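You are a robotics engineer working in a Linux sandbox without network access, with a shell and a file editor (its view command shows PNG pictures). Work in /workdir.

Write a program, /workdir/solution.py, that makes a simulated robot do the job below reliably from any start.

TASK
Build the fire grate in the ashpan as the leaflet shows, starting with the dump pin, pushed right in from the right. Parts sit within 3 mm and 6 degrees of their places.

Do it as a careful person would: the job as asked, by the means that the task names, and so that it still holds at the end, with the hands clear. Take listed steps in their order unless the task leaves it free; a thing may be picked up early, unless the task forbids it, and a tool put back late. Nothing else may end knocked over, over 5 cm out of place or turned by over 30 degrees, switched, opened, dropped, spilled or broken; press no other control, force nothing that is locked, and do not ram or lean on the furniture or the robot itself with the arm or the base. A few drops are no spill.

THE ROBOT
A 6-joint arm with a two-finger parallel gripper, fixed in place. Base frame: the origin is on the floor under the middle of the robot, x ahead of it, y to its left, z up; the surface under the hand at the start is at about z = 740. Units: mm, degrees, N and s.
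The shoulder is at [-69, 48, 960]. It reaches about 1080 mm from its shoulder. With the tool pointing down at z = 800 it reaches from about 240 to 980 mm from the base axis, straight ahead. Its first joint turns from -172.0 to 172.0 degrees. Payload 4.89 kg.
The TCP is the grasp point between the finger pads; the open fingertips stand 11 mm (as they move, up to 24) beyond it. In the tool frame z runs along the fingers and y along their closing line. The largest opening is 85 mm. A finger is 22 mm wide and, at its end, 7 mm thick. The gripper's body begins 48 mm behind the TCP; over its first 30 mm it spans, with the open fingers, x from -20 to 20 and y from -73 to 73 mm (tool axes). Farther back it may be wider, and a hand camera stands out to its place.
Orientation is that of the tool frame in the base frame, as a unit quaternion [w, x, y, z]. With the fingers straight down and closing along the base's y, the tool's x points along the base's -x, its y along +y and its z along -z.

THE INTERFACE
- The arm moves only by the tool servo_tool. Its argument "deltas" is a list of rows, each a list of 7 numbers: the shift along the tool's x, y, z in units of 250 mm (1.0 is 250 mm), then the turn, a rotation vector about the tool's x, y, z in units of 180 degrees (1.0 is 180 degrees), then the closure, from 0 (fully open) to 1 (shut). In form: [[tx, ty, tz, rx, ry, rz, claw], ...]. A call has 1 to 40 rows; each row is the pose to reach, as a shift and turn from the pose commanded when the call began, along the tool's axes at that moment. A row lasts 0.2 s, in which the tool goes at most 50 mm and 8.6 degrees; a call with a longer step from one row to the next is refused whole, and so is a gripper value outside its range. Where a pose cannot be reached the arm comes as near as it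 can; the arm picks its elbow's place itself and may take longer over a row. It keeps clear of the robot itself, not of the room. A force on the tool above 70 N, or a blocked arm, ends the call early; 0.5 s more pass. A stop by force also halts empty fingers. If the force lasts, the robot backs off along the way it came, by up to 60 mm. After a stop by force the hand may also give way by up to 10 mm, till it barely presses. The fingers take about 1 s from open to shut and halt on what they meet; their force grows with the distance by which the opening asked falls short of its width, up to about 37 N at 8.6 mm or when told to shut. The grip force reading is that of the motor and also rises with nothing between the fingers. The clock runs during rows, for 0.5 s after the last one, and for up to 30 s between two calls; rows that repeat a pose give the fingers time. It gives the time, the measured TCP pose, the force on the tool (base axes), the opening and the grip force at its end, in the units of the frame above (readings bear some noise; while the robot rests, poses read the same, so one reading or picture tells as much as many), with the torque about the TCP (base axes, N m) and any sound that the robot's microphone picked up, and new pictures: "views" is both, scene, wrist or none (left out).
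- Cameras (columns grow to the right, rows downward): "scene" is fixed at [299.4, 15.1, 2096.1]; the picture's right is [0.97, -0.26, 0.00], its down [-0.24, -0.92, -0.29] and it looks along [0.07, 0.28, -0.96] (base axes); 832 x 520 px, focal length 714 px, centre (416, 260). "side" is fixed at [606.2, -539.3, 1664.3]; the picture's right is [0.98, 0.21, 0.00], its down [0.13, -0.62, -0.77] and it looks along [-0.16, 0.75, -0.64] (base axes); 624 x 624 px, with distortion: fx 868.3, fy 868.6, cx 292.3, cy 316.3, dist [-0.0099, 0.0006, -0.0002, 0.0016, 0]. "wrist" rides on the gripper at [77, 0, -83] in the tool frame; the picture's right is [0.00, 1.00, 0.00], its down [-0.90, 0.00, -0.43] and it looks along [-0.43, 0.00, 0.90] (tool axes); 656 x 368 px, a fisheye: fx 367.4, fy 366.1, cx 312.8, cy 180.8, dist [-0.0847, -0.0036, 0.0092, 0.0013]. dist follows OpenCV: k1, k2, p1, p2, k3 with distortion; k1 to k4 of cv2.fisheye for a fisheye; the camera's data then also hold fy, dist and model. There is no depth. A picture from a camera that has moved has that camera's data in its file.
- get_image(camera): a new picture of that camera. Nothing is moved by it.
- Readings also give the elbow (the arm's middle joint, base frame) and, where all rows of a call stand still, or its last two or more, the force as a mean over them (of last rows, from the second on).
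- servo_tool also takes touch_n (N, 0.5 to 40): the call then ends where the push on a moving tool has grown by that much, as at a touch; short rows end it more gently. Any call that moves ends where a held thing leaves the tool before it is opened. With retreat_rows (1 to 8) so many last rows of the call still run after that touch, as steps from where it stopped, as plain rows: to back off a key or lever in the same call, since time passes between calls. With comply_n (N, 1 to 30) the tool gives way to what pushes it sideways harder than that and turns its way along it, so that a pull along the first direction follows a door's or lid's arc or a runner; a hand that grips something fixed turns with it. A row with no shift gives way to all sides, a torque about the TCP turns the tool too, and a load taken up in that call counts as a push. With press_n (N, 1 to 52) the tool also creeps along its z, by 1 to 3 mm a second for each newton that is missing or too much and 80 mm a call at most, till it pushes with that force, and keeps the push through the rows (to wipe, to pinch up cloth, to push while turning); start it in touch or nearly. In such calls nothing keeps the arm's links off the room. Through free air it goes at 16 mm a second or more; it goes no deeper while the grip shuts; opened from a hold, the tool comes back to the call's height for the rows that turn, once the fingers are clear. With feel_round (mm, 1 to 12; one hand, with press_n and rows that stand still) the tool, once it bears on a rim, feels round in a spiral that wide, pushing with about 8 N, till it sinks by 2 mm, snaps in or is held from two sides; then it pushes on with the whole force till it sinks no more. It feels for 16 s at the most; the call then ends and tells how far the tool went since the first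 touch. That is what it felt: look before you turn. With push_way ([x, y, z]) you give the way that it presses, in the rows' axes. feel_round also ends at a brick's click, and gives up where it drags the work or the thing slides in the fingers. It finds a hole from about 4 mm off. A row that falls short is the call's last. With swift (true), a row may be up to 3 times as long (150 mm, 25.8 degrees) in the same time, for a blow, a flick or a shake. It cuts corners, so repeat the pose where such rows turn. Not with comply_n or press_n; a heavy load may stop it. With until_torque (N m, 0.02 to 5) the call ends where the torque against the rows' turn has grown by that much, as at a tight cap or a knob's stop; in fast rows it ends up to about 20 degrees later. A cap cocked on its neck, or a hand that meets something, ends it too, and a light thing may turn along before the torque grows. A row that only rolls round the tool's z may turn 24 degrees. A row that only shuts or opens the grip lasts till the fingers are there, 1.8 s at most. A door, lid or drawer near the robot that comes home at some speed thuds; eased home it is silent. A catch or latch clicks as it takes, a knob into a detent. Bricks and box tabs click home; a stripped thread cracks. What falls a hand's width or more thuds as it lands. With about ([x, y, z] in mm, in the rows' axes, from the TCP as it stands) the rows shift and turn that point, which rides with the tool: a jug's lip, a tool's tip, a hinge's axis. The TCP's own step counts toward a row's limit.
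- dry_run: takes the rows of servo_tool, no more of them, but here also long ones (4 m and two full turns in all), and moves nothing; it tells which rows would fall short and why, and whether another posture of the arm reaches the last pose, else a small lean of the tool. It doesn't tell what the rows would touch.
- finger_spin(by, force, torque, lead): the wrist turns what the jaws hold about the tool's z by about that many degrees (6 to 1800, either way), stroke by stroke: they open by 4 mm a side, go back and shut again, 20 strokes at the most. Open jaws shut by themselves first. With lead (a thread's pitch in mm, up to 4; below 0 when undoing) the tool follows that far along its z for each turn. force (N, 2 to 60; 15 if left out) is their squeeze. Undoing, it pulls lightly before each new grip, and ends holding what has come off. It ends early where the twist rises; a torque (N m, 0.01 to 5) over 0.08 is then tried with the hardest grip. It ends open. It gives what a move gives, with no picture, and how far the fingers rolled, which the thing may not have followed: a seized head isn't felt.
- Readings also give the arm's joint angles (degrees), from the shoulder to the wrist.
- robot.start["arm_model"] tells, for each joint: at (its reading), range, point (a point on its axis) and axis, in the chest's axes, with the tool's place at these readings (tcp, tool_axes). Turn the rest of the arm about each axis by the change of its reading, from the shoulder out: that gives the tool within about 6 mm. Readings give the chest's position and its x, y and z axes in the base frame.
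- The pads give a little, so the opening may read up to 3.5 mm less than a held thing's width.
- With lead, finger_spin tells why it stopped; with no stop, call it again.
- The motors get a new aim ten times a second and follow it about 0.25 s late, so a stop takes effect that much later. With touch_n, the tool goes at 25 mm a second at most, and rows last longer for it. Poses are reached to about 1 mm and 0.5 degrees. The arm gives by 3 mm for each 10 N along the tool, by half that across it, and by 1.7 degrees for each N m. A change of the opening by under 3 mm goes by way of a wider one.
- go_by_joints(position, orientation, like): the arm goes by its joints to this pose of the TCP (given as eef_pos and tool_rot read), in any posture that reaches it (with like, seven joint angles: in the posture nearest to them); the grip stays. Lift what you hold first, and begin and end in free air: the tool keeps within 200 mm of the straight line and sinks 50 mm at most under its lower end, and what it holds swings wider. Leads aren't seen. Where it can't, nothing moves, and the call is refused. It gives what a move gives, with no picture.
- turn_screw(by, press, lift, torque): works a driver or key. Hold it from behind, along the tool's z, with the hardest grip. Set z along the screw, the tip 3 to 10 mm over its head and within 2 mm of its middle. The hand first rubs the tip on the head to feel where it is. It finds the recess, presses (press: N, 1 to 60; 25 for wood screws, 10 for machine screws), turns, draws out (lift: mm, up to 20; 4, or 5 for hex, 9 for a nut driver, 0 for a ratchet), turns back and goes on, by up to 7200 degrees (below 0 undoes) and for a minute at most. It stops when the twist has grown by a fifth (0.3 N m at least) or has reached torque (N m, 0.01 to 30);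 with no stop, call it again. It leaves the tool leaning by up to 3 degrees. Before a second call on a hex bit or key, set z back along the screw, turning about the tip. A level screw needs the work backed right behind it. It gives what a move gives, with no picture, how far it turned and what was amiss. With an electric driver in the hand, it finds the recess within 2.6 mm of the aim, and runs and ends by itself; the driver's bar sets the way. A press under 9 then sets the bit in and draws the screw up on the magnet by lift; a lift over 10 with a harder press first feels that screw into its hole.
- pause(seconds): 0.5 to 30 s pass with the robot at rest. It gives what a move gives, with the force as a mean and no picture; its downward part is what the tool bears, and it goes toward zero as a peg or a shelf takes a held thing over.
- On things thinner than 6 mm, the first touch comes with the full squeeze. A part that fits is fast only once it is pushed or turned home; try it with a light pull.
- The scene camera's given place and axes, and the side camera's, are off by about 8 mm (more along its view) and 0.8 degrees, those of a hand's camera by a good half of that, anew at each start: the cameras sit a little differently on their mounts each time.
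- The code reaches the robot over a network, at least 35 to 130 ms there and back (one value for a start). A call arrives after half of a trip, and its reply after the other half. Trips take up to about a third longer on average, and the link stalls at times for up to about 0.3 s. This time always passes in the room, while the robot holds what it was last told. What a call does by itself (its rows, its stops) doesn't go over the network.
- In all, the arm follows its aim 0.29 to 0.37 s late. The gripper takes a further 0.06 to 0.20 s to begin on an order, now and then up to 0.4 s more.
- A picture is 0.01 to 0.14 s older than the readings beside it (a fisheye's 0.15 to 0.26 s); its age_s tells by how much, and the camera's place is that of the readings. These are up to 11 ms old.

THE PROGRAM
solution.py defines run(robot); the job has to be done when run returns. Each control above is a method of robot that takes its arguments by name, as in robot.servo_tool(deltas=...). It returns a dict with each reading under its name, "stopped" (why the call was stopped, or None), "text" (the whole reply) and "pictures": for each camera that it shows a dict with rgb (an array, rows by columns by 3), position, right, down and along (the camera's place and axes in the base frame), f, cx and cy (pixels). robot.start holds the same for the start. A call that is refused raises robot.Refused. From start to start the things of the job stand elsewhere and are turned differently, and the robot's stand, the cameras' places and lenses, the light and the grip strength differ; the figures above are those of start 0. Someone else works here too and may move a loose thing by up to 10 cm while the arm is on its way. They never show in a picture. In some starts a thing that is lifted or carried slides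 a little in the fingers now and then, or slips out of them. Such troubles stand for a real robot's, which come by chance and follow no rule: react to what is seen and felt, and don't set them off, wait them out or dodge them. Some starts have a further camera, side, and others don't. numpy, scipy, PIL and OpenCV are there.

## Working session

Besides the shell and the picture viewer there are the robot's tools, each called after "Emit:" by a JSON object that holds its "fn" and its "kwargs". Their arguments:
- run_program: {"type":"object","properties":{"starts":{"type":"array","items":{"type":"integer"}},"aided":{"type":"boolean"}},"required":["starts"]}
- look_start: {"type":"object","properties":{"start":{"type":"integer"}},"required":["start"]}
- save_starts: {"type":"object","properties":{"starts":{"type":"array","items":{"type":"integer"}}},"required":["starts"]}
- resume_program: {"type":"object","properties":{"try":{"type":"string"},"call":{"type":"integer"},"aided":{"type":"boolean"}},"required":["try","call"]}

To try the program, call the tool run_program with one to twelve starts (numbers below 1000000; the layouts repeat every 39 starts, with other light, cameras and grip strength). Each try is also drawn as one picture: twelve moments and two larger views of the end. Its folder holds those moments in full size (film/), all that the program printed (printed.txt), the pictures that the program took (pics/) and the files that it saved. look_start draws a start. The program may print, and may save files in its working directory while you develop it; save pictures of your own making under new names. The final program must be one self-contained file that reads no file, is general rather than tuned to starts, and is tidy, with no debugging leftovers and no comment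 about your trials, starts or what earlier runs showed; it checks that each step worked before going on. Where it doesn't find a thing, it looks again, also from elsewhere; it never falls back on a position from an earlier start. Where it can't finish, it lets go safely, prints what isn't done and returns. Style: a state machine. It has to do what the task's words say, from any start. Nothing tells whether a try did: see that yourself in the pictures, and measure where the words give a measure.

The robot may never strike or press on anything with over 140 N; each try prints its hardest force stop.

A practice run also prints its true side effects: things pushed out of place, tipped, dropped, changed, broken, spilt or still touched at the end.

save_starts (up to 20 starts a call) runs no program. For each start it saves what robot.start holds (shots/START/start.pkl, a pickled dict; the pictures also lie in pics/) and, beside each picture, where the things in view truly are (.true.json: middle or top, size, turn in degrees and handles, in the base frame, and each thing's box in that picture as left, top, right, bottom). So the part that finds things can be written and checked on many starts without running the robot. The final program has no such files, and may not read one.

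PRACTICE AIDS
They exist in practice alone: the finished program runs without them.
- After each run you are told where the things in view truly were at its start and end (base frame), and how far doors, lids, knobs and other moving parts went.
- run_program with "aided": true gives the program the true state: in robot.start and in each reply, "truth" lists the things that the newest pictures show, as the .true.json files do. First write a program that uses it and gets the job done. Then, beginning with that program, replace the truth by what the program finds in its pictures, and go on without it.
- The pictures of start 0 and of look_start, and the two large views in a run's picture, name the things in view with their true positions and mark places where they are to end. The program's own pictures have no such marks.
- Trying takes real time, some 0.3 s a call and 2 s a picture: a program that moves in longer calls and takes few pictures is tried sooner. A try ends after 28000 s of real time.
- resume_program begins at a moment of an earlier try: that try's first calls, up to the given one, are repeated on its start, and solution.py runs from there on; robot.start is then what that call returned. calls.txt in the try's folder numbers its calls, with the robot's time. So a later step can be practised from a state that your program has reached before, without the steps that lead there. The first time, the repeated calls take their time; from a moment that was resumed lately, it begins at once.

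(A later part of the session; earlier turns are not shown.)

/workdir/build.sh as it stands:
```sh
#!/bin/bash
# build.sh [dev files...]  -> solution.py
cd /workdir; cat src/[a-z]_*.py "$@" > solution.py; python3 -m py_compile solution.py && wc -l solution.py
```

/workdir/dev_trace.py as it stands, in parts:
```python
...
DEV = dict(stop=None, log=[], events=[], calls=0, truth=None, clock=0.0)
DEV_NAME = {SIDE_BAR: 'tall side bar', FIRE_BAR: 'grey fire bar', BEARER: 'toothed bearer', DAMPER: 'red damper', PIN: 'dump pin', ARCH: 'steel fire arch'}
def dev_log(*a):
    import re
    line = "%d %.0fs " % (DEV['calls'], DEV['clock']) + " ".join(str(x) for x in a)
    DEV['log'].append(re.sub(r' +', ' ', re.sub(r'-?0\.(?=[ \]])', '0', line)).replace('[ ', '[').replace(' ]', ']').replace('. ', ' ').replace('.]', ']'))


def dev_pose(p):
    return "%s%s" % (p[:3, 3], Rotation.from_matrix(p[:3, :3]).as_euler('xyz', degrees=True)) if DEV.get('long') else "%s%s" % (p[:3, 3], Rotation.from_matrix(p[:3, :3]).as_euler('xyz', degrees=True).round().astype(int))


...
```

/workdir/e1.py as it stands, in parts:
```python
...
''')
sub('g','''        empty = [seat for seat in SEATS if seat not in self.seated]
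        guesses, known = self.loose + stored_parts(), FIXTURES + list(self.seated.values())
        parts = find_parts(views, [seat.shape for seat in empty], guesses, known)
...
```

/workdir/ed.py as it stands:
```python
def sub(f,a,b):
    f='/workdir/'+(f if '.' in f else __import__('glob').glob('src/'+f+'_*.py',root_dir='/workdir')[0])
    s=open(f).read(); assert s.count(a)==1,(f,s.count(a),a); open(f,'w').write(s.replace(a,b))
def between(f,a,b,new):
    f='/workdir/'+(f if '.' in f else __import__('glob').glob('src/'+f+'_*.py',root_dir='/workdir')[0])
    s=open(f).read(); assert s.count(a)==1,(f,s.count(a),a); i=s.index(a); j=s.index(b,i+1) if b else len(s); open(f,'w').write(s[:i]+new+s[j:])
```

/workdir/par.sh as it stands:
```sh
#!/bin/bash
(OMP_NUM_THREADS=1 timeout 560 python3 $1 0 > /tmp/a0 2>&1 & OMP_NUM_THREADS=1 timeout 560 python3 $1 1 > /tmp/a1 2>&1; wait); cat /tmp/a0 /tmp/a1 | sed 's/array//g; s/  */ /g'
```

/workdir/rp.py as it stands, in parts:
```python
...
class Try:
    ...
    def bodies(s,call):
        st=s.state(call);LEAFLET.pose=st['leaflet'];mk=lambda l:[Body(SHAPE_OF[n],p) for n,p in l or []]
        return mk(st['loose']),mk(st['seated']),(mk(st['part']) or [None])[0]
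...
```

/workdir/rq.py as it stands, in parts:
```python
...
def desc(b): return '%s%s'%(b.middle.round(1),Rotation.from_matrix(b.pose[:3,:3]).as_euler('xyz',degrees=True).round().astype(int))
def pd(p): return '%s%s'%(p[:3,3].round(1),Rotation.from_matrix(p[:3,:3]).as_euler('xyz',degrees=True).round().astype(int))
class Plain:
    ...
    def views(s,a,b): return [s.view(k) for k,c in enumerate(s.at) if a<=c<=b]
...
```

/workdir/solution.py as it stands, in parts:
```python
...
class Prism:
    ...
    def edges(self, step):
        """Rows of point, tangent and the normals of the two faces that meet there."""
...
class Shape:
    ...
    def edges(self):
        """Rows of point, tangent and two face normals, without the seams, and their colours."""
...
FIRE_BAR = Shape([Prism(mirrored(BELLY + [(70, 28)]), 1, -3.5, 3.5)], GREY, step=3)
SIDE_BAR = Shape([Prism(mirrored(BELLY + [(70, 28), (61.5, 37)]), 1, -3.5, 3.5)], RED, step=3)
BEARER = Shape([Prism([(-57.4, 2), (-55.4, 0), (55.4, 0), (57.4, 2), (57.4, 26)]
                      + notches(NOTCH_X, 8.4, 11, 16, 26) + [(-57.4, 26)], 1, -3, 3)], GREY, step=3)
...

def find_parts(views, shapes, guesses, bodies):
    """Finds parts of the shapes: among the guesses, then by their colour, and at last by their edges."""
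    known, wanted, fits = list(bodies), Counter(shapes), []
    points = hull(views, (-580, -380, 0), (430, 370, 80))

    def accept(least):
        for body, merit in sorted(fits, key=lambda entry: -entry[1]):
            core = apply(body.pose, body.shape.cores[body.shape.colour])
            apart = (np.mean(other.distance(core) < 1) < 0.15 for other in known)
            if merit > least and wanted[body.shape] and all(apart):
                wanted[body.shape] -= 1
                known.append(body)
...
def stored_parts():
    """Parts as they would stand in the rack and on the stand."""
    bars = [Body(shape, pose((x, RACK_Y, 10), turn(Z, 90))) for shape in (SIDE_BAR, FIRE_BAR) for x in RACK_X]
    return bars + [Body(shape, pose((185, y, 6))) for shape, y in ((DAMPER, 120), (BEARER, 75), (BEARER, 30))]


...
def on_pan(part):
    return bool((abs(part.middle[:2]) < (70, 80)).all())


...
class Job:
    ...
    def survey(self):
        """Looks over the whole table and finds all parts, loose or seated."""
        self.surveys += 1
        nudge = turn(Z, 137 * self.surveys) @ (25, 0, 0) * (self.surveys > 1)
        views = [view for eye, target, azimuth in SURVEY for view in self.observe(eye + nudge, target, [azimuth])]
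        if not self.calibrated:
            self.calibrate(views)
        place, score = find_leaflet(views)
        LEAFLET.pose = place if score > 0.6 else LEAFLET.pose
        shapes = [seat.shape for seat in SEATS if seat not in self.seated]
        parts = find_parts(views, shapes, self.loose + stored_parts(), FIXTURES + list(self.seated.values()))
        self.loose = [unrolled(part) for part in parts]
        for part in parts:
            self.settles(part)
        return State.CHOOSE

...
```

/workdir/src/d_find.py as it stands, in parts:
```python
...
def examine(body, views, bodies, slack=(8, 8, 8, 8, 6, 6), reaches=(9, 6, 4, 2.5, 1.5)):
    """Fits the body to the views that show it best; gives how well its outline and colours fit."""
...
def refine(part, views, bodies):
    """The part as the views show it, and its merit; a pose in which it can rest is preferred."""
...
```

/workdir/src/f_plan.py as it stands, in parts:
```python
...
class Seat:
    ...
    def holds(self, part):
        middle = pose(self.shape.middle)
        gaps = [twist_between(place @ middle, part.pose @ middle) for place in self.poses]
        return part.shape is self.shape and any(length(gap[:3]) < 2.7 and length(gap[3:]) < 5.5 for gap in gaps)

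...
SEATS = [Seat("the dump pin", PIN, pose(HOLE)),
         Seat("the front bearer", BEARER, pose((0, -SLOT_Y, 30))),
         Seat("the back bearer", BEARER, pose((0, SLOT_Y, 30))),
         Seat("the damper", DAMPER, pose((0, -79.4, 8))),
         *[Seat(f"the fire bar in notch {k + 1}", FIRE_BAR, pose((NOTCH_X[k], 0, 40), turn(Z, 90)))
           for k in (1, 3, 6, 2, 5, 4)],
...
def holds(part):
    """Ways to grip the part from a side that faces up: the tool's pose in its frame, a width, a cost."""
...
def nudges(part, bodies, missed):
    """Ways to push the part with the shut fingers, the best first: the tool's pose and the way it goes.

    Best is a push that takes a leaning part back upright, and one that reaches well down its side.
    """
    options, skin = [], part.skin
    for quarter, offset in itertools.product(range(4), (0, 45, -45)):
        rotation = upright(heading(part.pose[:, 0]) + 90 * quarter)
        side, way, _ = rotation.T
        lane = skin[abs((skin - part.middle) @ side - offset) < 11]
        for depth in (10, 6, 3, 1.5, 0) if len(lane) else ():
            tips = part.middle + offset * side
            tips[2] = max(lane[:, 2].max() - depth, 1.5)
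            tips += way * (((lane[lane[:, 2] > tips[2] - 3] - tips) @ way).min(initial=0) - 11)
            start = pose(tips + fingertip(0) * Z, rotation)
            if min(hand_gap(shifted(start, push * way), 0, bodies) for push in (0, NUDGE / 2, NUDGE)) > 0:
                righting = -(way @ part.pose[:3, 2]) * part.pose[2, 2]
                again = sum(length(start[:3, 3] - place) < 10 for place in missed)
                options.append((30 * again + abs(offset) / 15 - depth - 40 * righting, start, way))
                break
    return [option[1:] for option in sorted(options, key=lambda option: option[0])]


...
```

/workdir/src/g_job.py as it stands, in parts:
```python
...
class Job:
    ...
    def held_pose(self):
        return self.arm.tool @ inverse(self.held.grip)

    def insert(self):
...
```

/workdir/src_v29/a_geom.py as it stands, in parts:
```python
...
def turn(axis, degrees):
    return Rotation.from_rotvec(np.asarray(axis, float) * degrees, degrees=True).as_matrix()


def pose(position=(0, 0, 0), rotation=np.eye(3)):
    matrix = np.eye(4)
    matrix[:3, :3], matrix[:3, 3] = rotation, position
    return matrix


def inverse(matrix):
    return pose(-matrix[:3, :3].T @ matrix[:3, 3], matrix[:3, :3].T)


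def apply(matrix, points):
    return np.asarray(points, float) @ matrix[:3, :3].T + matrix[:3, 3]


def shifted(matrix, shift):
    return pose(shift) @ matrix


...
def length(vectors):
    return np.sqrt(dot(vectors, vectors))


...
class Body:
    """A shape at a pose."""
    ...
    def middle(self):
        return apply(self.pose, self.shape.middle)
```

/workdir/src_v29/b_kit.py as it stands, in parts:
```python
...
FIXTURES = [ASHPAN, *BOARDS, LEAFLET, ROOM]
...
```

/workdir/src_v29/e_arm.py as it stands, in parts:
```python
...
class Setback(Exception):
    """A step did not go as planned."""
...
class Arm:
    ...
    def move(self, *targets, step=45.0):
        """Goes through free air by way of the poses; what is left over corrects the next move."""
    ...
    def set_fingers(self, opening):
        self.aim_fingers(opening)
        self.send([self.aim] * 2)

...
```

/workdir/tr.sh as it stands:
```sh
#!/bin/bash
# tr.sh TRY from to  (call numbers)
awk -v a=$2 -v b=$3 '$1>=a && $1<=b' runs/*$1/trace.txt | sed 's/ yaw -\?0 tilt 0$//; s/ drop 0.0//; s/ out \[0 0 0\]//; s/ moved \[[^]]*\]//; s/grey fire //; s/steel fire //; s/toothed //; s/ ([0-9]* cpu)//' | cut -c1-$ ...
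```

```bash
cd /workdir && cat > e6.py <<'E'
from ed import *
sub('f','for depth in (10, 6, 3, 1.5, 0) if','for depth in (10, 6, 3, 1.5, 0, -2) if')
sub('f','lane[lane[:, 2] > tips[2] - 3]','lane[lane[:, 2] > tips[2] - 5]')
E
python3 e6.py; cat > t_221d.py <<'E'
from rq import *
T=Try('032_start221')
st=[e for e in T.states if e['state']=='nudge']
for e in st:
    loose,seated,part=T.bodies(e['call']+1)
    print(desc(part),[(pd(s),w.round(1)) for s,w in nudges(part,FIXTURES+seated,[])][:2])
E
python3 t_221d.py
cat > v/slips2.py <<'E'
SETBACKS=12
DEV['track']=0
DEV['cap']=1150
def _setup(job):
    rng=np.random.default_rng(int(abs(job.arm.reading[0,3])*10))
    when={7,8,9,int(rng.choice([10,11]))};insert=job.insert
    def ins():
        arm,held=job.arm,job.held
        if len(job.seated) not in when: return insert()
        when.remove(len(job.seated))
        arm.move(shifted(held.goal,(rng.uniform(-5,5),rng.uniform(-3,3),rng.uniform(28,50)))@pose(rotation=turn(X,rng.uniform(-6,6)))@held.grip);arm.set_fingers(held.width+20)
        dev_log('DROPPED',DEV_NAME[job.part.shape],dev_pose(job.held_pose()))
        job.held=None;raise Setback('dropped on purpose')
    job.insert=ins
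    DEV['stop']=12
DEV['setup']=_setup
E
./build.sh dev_trace.py v/slips2.py
```

```text
[15.4 -0.3 56.7][-55   0  90] [('[-6.4 -0.4 93.7][180   0  90]', array([1., 0., 0.])), ('[-6.6 44.6 93.9][180   0  90]', array([1., 0., 0.]))]
[14.9 -2.4 58. ][-45   0  90] [('[-8.5 -2.4 92.9][180   0  90]', array([1., 0., 0.])), ('[-8.5 42.6 93.1][180   0  90]', array([1., 0., 0.]))]
2034 solution.py
```

Emit:
{"fn": "run_program", "kwargs": {"starts": [41,46,98,102], "aided": true}}

```text
start 41: the program ran to its end; ended at 1023 s after 702 calls; force stops 0; side effects: none; picture: runs/033_start41/film.png
truly, at the start (base frame, mm): tall side bar middle [308.0, 562.0, 768.0], turned -45.0 degrees; grey fire bar middle [197.0, 568.0, 754.0], turned 142.0 degrees; grey fire bar middle [286.0, 583.0, 764.0], turned -45.0 degrees; grey fire bar middle [365.0, 330.0, 754.0], turned 162.0 degrees; grey fire bar middle [350.0, 520.0, 764.0], turned -45.0 degrees; grey fire bar middle [460.0, 611.0, 754.0], turned -171.0 degrees; grey fire bar middle [601.0, 264.0, 754.0], turned -172.0 degrees; tall side bar middle [371.0, 499.0, 768.0], turned -45.0 degrees; toothed bearer middle [682.0, 279.0, 759.0], turned -45.0 degrees; toothed bearer middle [714.0, 311.0, 759.0], turned -45.0 degrees; red damper middle [742.0, 339.0, 779.0], turned -45.0 degrees; dump pin middle [566.0, 149.0, 748.0], turned 99.0 degrees; steel fire arch middle [344.0, 749.0, 760.0], turned 94.0 degrees
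truly, at the end (base frame, mm): tall side bar middle [500.0, 421.0, 798.0], turned -45.0 degrees; grey fire bar middle [517.0, 402.0, 794.0], turned 135.0 degrees; grey fire bar middle [508.0, 411.0, 794.0], turned -45.0 degrees; grey fire bar middle [552.0, 367.0, 794.0], turned 135.0 degrees; grey fire bar middle [525.0, 393.0, 794.0], turned -45.0 degrees; grey fire bar middle [543.0, 376.0, 794.0], turned 135.0 degrees; grey fire bar middle [534.0, 385.0, 794.0], turned 135.0 degrees; tall side bar middle [562.0, 359.0, 798.0], turned -45.0 degrees; toothed bearer middle [498.0, 357.0, 783.0], turned -45.0 degrees; toothed bearer middle [562.0, 421.0, 783.0], turned -45.0 degrees; red damper middle [471.0, 329.0, 781.0], turned -45.0 degrees; dump pin middle [503.0, 352.0, 767.0], turned -45.0 degrees; steel fire arch middle [344.0, 749.0, 760.0], turned 94.0 degrees; fire grate leaflet middle [712.0, 582.0, 873.0], turned -46.0 degrees; brass hanger nut middle [718.0, 81.0, 745.0], turned -45.0 degrees; steel centre nut middle [774.0, 103.0, 746.0], turned -45.0 degrees
INSERT: dropped on purpose
INSERT: dropped on purpose
INSERT: dropped on purpose
CHOOSE: no part was found for the fire bar in notch 5
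INSERT: dropped on purpose
seated 12 setbacks 5 clock 1022.9

start 46: the program ran to its end; ended at 1065 s after 663 calls; force stops 0; side effects: none; picture: runs/033_start46/film.png
truly, at the start (base frame, mm): tall side bar middle [414.0, 598.0, 768.0], turned -45.0 degrees; grey fire bar middle [371.0, 640.0, 764.0], turned -45.0 degrees; grey fire bar middle [349.0, 711.0, 754.0], turned -54.0 degrees; grey fire bar middle [433.0, 736.0, 754.0], turned 134.0 degrees; grey fire bar middle [456.0, 555.0, 764.0], turned -45.0 degrees; grey fire bar middle [546.0, 262.0, 754.0], turned -124.0 degrees; grey fire bar middle [478.0, 372.0, 755.0], turned -64.0 degrees; tall side bar middle [477.0, 534.0, 768.0], turned -45.0 degrees; toothed bearer middle [788.0, 315.0, 759.0], turned -45.0 degrees; toothed bearer middle [820.0, 346.0, 759.0], turned -45.0 degrees; red damper middle [848.0, 374.0, 779.0], turned -45.0 degrees; dump pin middle [771.0, 181.0, 746.0], turned -146.0 degrees; steel fire arch middle [568.0, 653.0, 760.0], turned -24.0 degrees
truly, at the end (base frame, mm): tall side bar middle [605.0, 455.0, 798.0], turned -45.0 degrees; grey fire bar middle [614.0, 446.0, 794.0], turned -45.0 degrees; grey fire bar middle [650.0, 411.0, 794.0], turned -45.0 degrees; grey fire bar middle [640.0, 419.0, 794.0], turned 135.0 degrees; grey fire bar middle [632.0, 428.0, 794.0], turned -45.0 degrees; grey fire bar middle [659.0, 403.0, 794.0], turned -45.0 degrees; grey fire bar middle [623.0, 437.0, 794.0], turned -45.0 degrees; tall side bar middle [667.0, 394.0, 798.0], turned -45.0 degrees; toothed bearer middle [604.0, 392.0, 783.0], turned -45.0 degrees; toothed bearer middle [669.0, 456.0, 783.0], turned -45.0 degrees; red damper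 middle [576.0, 365.0, 781.0], turned -45.0 degrees; dump pin middle [609.0, 388.0, 767.0], turned -45.0 degrees; steel fire arch middle [672.0, 460.0, 818.0], turned -45.0 degrees; fire grate leaflet middle [833.0, 621.0, 873.0], turned -45.0 degrees; brass hanger nut middle [824.0, 117.0, 745.0], turned -45.0 degrees; red clamp block middle [919.0, 177.0, 744.0], turned -52.0 degrees
INSERT: dropped on purpose
INSERT: dropped on purpose
NUDGE: the part could not be gripped as it lay
INSERT: dropped on purpose
INSERT: dropped on purpose
seated 13 setbacks 5 clock 1064.7

start 98: the program ran to its end; ended at 1397 s after 932 calls; force stops 0; side effects: none; picture: runs/033_start98/film.png
truly, at the start (base frame, mm): tall side bar middle [565.0, 180.0, 768.0], turned -90.0 degrees; grey fire bar middle [631.0, 275.0, 754.0], turned 94.0 degrees; grey fire bar middle [754.0, 180.0, 754.0], turned 105.0 degrees; grey fire bar middle [434.0, 46.0, 754.0], turned 164.0 degrees; grey fire bar middle [405.0, -93.0, 754.0], turned -95.0 degrees; grey fire bar middle [689.0, 18.0, 754.0], turned 73.0 degrees; grey fire bar middle [728.0, -90.0, 754.0], turned -178.0 degrees; tall side bar middle [565.0, 90.0, 768.0], turned -90.0 degrees; toothed bearer middle [630.0, -285.0, 759.0], turned -90.0 degrees; toothed bearer middle [675.0, -285.0, 759.0], turned -90.0 degrees; red damper middle [714.0, -285.0, 779.0], turned -90.0 degrees; dump pin middle [456.0, -371.0, 746.0], turned 163.0 degrees; steel fire arch middle [697.0, 356.0, 760.0], turned -150.0 degrees
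truly, at the end (base frame, mm): tall side bar middle [599.0, -56.0, 798.0], turned -90.0 degrees; grey fire bar middle [601.0, -118.0, 794.0], turned 90.0 degrees; grey fire bar middle [601.0, -81.0, 794.0], turned 90.0 degrees; grey fire bar middle [599.0, -68.0, 794.0], turned 90.0 degrees; grey fire bar middle [599.0, -106.0, 794.0], turned -90.0 degrees; grey fire bar middle [601.0, -131.0, 794.0], turned 90.0 degrees; grey fire bar middle [601.0, -93.0, 794.0], turned 90.0 degrees; tall side bar middle [601.0, -143.0, 798.0], turned -90.0 degrees; toothed bearer middle [555.0, -99.0, 783.0], turned -90.0 degrees; toothed bearer middle [645.0, -100.0, 783.0], turned -90.0 degrees; red damper middle [515.0, -100.0, 781.0], turned -90.0 degrees; dump pin middle [555.0, -107.0, 767.0], turned -90.0 degrees; steel fire arch middle [697.0, 356.0, 760.0], turned -150.0 degrees; brass hanger nut middle [515.0, -450.0, 745.0], turned -90.0 degrees; steel centre nut middle [570.0, -475.0, 746.0], turned -90.0 degrees; fire grate leaflet middle [884.0, -83.0, 873.0], turned -90.0 degrees
CARRY: the part has slipped out
GRASP: the part is caught, or has slipped out
CARRY: the fingers do not hold the part
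INSERT: dropped on purpose
INSERT: dropped on purpose
INSERT: dropped on purpose
INSERT: dropped on purpose
CARRY: the part has slipped out
LOCATE: the part is no longer where it was
seated 12 setbacks 9 clock 1396.7

start 102: the program ran to its end; ended at 1904 s after 1113 calls; force stops 0; side effects: none; picture: runs/033_start102/film.png
truly, at the start (base frame, mm): tall side bar middle [378.0, 633.0, 768.0], turned -45.0 degrees; grey fire bar middle [247.0, 682.0, 754.0], turned 99.0 degrees; grey fire bar middle [357.0, 654.0, 764.0], turned -45.0 degrees; grey fire bar middle [400.0, 612.0, 764.0], turned -45.0 degrees; grey fire bar middle [497.0, 392.0, 754.0], turned -133.0 degrees; grey fire bar middle [514.0, 279.0, 754.0], turned -176.0 degrees; grey fire bar middle [573.0, 564.0, 754.0], turned 146.0 degrees; tall side bar middle [442.0, 569.0, 768.0], turned -45.0 degrees; toothed bearer middle [753.0, 350.0, 759.0], turned -45.0 degrees; toothed bearer middle [785.0, 382.0, 759.0], turned -45.0 degrees; red damper middle [813.0, 410.0, 779.0], turned -45.0 degrees; dump pin middle [698.0, 194.0, 746.0], turned -30.0 degrees; steel fire arch middle [463.0, 809.0, 760.0], turned -73.0 degrees; brass hanger nut middle [788.0, 152.0, 745.0], turned -45.0 degrees; brass hanger nut middle [824.0, 117.0, 745.0], turned -45.0 degrees; brass axlebox cover middle [864.0, 80.0, 756.0], turned -45.0 degrees
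truly, at the end (base frame, mm): tall side bar middle [571.0, 491.0, 798.0], turned -45.0 degrees; grey fire bar middle [589.0, 474.0, 794.0], turned 135.0 degrees; grey fire bar middle [579.0, 482.0, 794.0], turned -45.0 degrees; grey fire bar middle [597.0, 463.0, 794.0], turned -45.0 degrees; grey fire bar middle [606.0, 454.0, 794.0], turned 135.0 degrees; grey fire bar middle [623.0, 438.0, 794.0], turned 135.0 degrees; grey fire bar middle [616.0, 447.0, 794.0], turned 135.0 degrees; tall side bar middle [632.0, 429.0, 798.0], turned -45.0 degrees; toothed bearer middle [569.0, 428.0, 783.0], turned -45.0 degrees; toothed bearer middle [633.0, 491.0, 783.0], turned -45.0 degrees; red damper middle [541.0, 399.0, 781.0], turned -45.0 degrees; dump pin middle [574.0, 423.0, 767.0], turned -45.0 degrees; steel fire arch middle [463.0, 809.0, 760.0], turned -73.0 degrees; fire grate leaflet middle [786.0, 643.0, 873.0], turned -43.0 degrees; brass hanger nut middle [788.0, 152.0, 745.0], turned -45.0 degrees; steel centre nut middle [845.0, 173.0, 746.0], turned -45.0 degrees
INSERT: dropped on purpose
NUDGE: the part could not be gripped as it lay
NUDGE: the part could not be gripped as it lay
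NUDGE: the part could not be gripped as it lay
INSERT: dropped on purpose
INSERT: dropped on purpose
NUDGE: the part could not be gripped as it lay
GRASP: the fingers do not hold the part
GRASP: the fingers do not hold the part
NUDGE: the part could not be gripped as it lay
INSERT: dropped on purpose
seated 12 setbacks 11 clock 1903.7
```

```bash
cd /workdir && ./tr.sh 033_start102 0 2000 170 | sed -E 's/(SURVEY.*loose [0-9]*);.*/\1/' | grep -v -e 'CHOOSE *$' -e ' confirm .* q 0.[6-9]' | awk '/DROPPED/{p=1} p' | sed -E 's/ F \[[^]]*\]//; s/ op 0.[0-9] STOP//' | cut -c1-125 | head -78
```

```text
283 464s DROPPED bar [-17.8 1.2 84.1][-4 0 90]
283 464s SETBACK insert dropped on purpose
325 515s SURVEY seated 7 loose 6
345 577s inspect bar q 0.73 [-15.1 1 40.3][-7 0 90] T-est [-1.8 -0.8 -0.2]
345 577s LOCATE 
348 590s feel 3 [-32.4 -0.2 91.7][180 0 90] 
349 593s feel 4 [-24.5 -0.5 91.6][180 0 90] 
351 596s feel 4 [-23.1 0.3 92.5][180 0 90] 
354 601s SETBACK nudge the part could not be gripped as it lay
397 656s SURVEY seated 7 loose 6
417 702s inspect bar q 0.61 [-14.6 1.6 40.1][-7 0 90] T-est [-1.5 -0.6 0]
417 702s LOCATE 
420 715s feel 3 [-32.4 45.9 91.8][180 0 90] 
422 720s SETBACK nudge the part could not be gripped as it lay
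465 776s SURVEY seated 7 loose 6
485 836s inspect bar q 0.57 [-13.5 2 39.8][-9 0 90] T-est [-2.2 -1 0.4]
485 836s LOCATE 
488 850s feel 3 [-31.7 -42 91.6][-180 0 90] 
489 853s feel 4 [-20.8 -42.2 91.8][-180 0 90] 
492 858s SETBACK nudge the part could not be gripped as it lay
535 913s SURVEY seated 8 loose 5
542 930s inspect bar q 0.86 [-93.4 54 0][0 0 101] T-est [-0.3 0 0]
544 930s LOCATE grip [27 0 43][180 0 0] w 7.0 op 21.0 cost 25 goal [18.6 0 40][0 0 90] drop 10.0
553 950s CARRY T-est [-0.7 0.2 0.2] yaw 0 tilt 1
555 953s DROPPED bar [15.5 0.9 74.7][6 0 90]
555 953s SETBACK insert dropped on purpose
598 1008s SURVEY seated 9 loose 4
604 1028s inspect bar q 0.92 [-26.3 -121.3 0][0 0 2] T-est [0.6 0 0]
606 1028s LOCATE grip [-9 0 43][180 0 0] w 7.0 op 21.0 cost 17 goal [6.2 0 40][0 0 -90] drop 10.0
615 1048s CARRY T-est [-0.1 0.5 -0.6] yaw -0 tilt 1
617 1051s DROPPED bar [9.8 2.4 90.4][6 0 -90]
617 1051s SETBACK insert dropped on purpose
659 1102s SURVEY seated 9 loose 4
679 1164s inspect bar q 0.50 [6.9 2.5 73.7][179 0 -90] T-est [-0.4 -2.9 -5.7]
679 1164s LOCATE 
685 1187s SETBACK nudge the part could not be gripped as it lay
727 1238s SURVEY seated 9 loose 4
747 1285s inspect bar q 0.52 [6.6 -6.9 73.4][179 0 -90] T-est [-0.3 6.4 -5.4]
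755 1285s LOCATE grip [-5.7 0 -20.4][0 -28 180] w 7.0 op 21.0 cost 129 goal [28 -270 24.9][145 0 -90]
765 1309s SETBACK grasp the fingers do not hold the part
808 1364s SURVEY seated 9 loose 4
828 1420s inspect bar q 0.64 [7.1 -1.2 73.6][180 0 -90] T-est [0.4 0.7 -5.6]
838 1420s LOCATE grip [-14.7 0 -20.4][0 -28 180] w 7.0 op 21.0 cost 130 goal [28 -270 24.9][145 0 -90]
843 1438s SETBACK grasp the fingers do not hold the part
886 1493s SURVEY seated 9 loose 4
906 1540s inspect bar q 0.58 [7.1 -3.6 73.5][179 0 -90] T-est [0.5 3.1 -5.5]
906 1540s LOCATE 
912 1566s SETBACK nudge the part could not be gripped as it lay
954 1618s SURVEY seated 9 loose 4
974 1671s inspect bar q 0.58 [9.4 -0.7 39.8][-4 0 90] T-est [-0.9 0.3 0.3]
974 1671s LOCATE 
983 1691s inspect tall side bar q 0.91 [-280 -34.9 9.5][0 0 90] T-est [-0.4 -0.3 0]
984 1691s LOCATE grip [0 0 53][180 0 180] w 7.0 op 21.0 cost 16 goal [-43.4 0 40][0 0 90]
999 1717s CARRY T-est [-0.5 -0.7 0.2] yaw 0 tilt 1
1001 1719s DROPPED tall side bar [-46.7 2 87.3][0 0 90]
1001 1719s SETBACK insert dropped on purpose
1043 1770s SURVEY seated 10 loose 3
1063 1822s inspect tall side bar q 0.85 [-45.5 0.8 45.1][20 0 90] T-est [-0.2 0.2 -0.5] yaw 0 tilt 22
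1064 1822s LOCATE grip [-9 0 53][180 0 0] w 7.0 op 11.0 cost 60 goal [-43.4 0 40][0 0 90]
1071 1841s CARRY T-est [0.3 0 0.5] yaw 0 tilt 1
1091 1868s inspect tall side bar q 0.95 [-190.2 -34.5 9.9][0 0 90] T-est [0.3 -0.7 -0.4]
1092 1868s LOCATE grip [0 0 53][180 0 180] w 7.0 op 21.0 cost 16 goal [43.4 0 40][0 0 90]
1099 1884s CARRY T-est [0.2 -0.1 0.5] yaw 0 tilt 1
```

```bash
cd /workdir && cat > t_seat.py <<'E'
from rq import *
jobs=[('033_start102',(345,417,485,679,747,828,906,974,1063)),('032_start221',(20,97)),('033_start46',None),('033_start98',None),('033_start41',None)]
for name,calls in jobs[int(sys.argv[1])::2] if sys.argv[1]=='1' else jobs[0::2]:
    T=Try(name);T.files=T.files[-len(T.looks):]
    sts=[(e,n) for e,n in zip(T.states,T.states[1:]) if e['state']=='locate']
    for e,n in sts:
        loose,seated,part=T.bodies(e['call']+1)
        if not (abs(part.middle[:2])<(70,80)).all(): continue
        vs=T.views(e['call'],n['call']);others=FIXTURES+seated
        b,m=refine(part,vs,others);out=[]
        tr=[t for t in vs[-1].e['truth'] if t['name'] in('grey fire bar','tall side bar')]
        c,t=min(((apply(inverse(T.kit),t['centre']),t) for t in tr),key=lambda x:length(x[0]-part.middle))
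        for seat in SEATS:
            if seat.shape is part.shape and not any(np.allclose(seat.pose,s.pose) for s in seated) and length(apply(seat.pose,seat.shape.middle)-part.middle)<20:
                g=Body(seat.shape,seat.pose);mm=examine(g,vs,others,(2,1,.5,1,.5,.5),(4,2.5,1.5));out.append('seat %.0f: %.2f %s'%(seat.pose[0,3],mm,seat.holds(g)))
        print(name[-3:],n['call'],'true',c.round(1),t['tilt'],'fit',desc(b),'%.2f'%m,*out,flush=True)
E
./par.sh t_seat.py
```

```text
102 345 true [-18.7 0.3 54. ] 0 fit [-16.8 1. 54.2][-7 0 90] 0.73 seat -19: 0.69 True
102 417 true [-18. 1. 54.] 0 fit [-16.4 1.6 54. ][-7 0 90] 0.61 seat -19: 0.56 True
102 485 true [-18. 1. 54.] 0 fit [-15.7 1.9 53.6][-9 0 90] 0.57 seat -19: 0.65 True
102 679 true [ 6.1 -0.4 54. ] 0 fit [ 7.5 -6.6 60.5][-173 0 -90] 0.48 seat 6: 0.87 True
102 755 true [ 6.1 -0.4 54. ] 0 fit [ 6.4 -6.8 59.4][179 0 -90] 0.52 seat 6: 0.75 True
102 838 true [ 7.5 -0.4 54. ] 0 fit [ 7.1 -0.8 59.5][180 0 -90] 0.59 seat 6: 0.89 True
102 906 true [ 7.5 -0.4 54. ] 0 fit [ 6.9 -0.7 59.7][179 0 -90] 0.65 seat 6: 0.91 True
102 974 true [ 7.5 -0.4 54. ] 0 fit [ 8.4 -0.7 53.7][-4 0 90] 0.58 seat 6: 0.90 True
102 1064 true [-39.2 1. 62. ] 22 fit [-39. 0.7 62.5][20 0 90] 0.85 seat -43: 0.14 True
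t46 427 true [16.1 0.5 58. ] 45 fit [15.6 0.3 58.2][-46 0 90] 0.76 seat 19: 0.30 True seat 6: 0.13 True
t41 644 true [-49.8 0.1 62. ] 42 fit [-50.2 0.1 61.5][-43 0 90] 0.86 seat -43: 0.18 True
221 20 true [14.9 -0.7 59. ] 53 fit [15.4 -0.3 56.7][-55 0 90] 0.60 seat 19: 0.29 True seat 6: 0.30 True
221 97 true [15.6 -1.4 58. ] 45 fit [14.9 -2.4 58. ][-45 0 90] 0.57 seat 19: 0.27 True seat 6: 0.20 True
t98 777 true [-6.9 1.3 54. ] 0 fit [-3.8 -1.3 60.3][-179 8 85] 0.14
t98 841 true [-19.9 -12.7 74. ] 85 fit [-19.6 -12.5 74.2][86 2 85] 0.83
```

```bash
cd /workdir && cat > t_seat2.py <<'E'
from rq import *
names=['033_start102','033_start46','033_start98','033_start41','028_start92','028_start93','028_start94','028_start90']
for name in names[int(sys.argv[1])::2]:
    T=Try(name);pos,neg=[],[]
    for e,n in zip(T.states,T.states[1:]):
        if e['state']!='survey': continue
        loose,seated,part=T.bodies(e['call']+1)
        if len(seated)<4 or name=='028_start94' and e['call']>700: continue
        vs=T.views(e['call'],n['call']);others=FIXTURES+seated
        tr=[(apply(inverse(T.kit),t['centre']),t) for v in vs[6:9] for t in v.e['truth'] if t['name'] in('grey fire bar','tall side bar')]
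        for seat in SEATS[4:12]:
            if any(np.allclose(seat.pose,s.pose) for s in seated): continue
            g=Body(seat.shape,seat.pose);mm=examine(g,vs,others,(2,1,.5,1,.5,.5),(4,2.5,1.5))
            c,t=min(tr,key=lambda x:length(x[0]-g.middle));d=c-apply(seat.pose,seat.shape.middle)
            if length(d)<3 and t['tilt']<3: pos.append('%.2f'%mm)
            elif mm>0.25: neg.append('%.2f@%d:%s t%d'%(mm,n['call'],d.round(),t['tilt']))
    print(name,'in seat',*pos,'| not',*neg,flush=True)
E
./par.sh t_seat2.py | cut -c1-420
```

```text
033_start102 in seat 0.68 0.75 0.67 0.75 0.76 0.64 0.62 0.58 0.65 0.55 | not 0.28@465:[14. 0. -0.] t0 0.29@598:[-11. -0. -0.] t0
033_start98 in seat 0.95 0.93 0.92 0.94 | not 0.27@508:[13. 1. -0.] t0 0.37@570:[12. 1. 0.] t0
028_start92 in seat 0.60 0.62 0.75 | not 0.30@654:[-12. 0. 0.] t0 0.34@696:[-12. 0. 0.] t0
028_start94 in seat | not 0.45@500:[0. 0. 5.] t8 0.25@632:[-12. 1. 0.] t0 0.30@674:[12. 2. 0.] t0 0.34@716:[-12. 1. 0.] t0
033_start46 in seat 0.91 0.89 0.81 0.88 | not 0.36@407:[-3. 0. 4.] t45 0.34@407:[10. 0. 4.] t45
033_start41 in seat 0.90 0.90 0.90 0.86 | not 0.26@401:[12. 0. 0.] t0
028_start93 in seat 0.91 | not 0.51@453:[ 0. -0. 8.] t0 0.37@525:[0. 1. 6.] t3 0.26@587:[13. -0. -0.] t0 0.28@651:[-13. -1. -0.] t1 0.26@651:[13. -0. -0.] t0
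028_start90 in seat 0.92 0.76 | not
```

```bash
cd /workdir && cat > e7.py <<'E'
from ed import *
sub('d','''def find_parts(views, shapes, guesses, bodies):
    """Finds parts of the shapes: among the guesses, then by their colour, and at last by their edges."""
    known, wanted, fits = list(bodies), Counter(shapes), []
''','''def fallen_in(seats, views, bodies):
    """Bars that seem to have fallen right into one of the seats, each with its merit."""
    for seat in seats:
        if seat.shape in (FIRE_BAR, SIDE_BAR):
            bar = Body(seat.shape, seat.pose)
            merit = examine(bar, views, bodies, (2, 1, 0.5, 1, 0.5, 0.5), (4, 2.5, 1.5))
            if merit > 0.52:
                yield bar, merit + 0.1


def find_parts(views, seats, guesses, bodies):
    """Finds the parts for the seats: among the guesses, then by their colour, and at last by their edges."""
    known, wanted = list(bodies), Counter(seat.shape for seat in seats)
    fits = [] if wanted[BEARER] else list(fallen_in(seats, views, known))
''')
sub('g','''        shapes = [seat.shape for seat in SEATS if seat not in self.seated]
        parts = find_parts(views, shapes, self.loose''','''        empty = [seat for seat in SEATS if seat not in self.seated]
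        parts = find_parts(views, empty, self.loose''')
E
python3 e7.py; cat > t_seat3.py <<'E'
from rq import *
cases=[('033_start102',325),('033_start102',659),('033_start102',886),('028_start92',654),('028_start93',453),('028_start94',500),('033_start46',407),('033_start102',40)]
for name,call in cases[int(sys.argv[1])::2]:
    T=Try(name)
    e,n=[(e,n) for e,n in zip(T.states,T.states[1:]) if e['state']=='survey' and n['call']>=call][0]
    loose,seated,part=T.bodies(e['call']+1);T.bodies(n['call']+1)
    empty=[s for s in SEATS if not any(np.allclose(s.pose,b.pose) for b in seated)];t0=time.time()
    parts=find_parts(T.views(e['call'],n['call']),empty,loose+stored_parts(),FIXTURES+seated)
    print(name,call,len(empty),len(parts),[(desc(b),any(s.holds(b) for s in empty)) for b in parts if on_pan(b)],'%.0fs'%(time.time()-t0),flush=True)
E
./par.sh t_seat3.py; ./build.sh; awk 'length>120{print FILENAME": "FNR": "length}' solution.py; cp solution.py tidy_034.py
```

```text
033_start102 325 6 6 [('[-18.6 0.7 53.6][ 0 0 90]', True)] 1s
033_start102 886 4 4 [('[ 6.9 -0.3 53.8][ 0 0 90]', True)] 1s
028_start93 453 6 6 [('[-17.9 -0.6 61.8][ 0 0 90]', False), ('[-25.1 -49. 70.3][ 0 5 90]', False)] 12s
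033_start46 407 5 5 [('[16.1 0.5 58. ][-47 0 90]', False)] 10s
033_start102 659 4 4 [('[ 6.4 -0.8 53.7][ 1 0 90]', True)] 1s
028_start92 654 5 5 [('[18.7 1.1 53.8][ 0 0 89]', True)] 2s
028_start94 500 6 6 [('[-18.9 0.2 58.9][-4 6 92]', False)] 2s
033_start102 40 13 13 [] 30s
1880 solution.py
```

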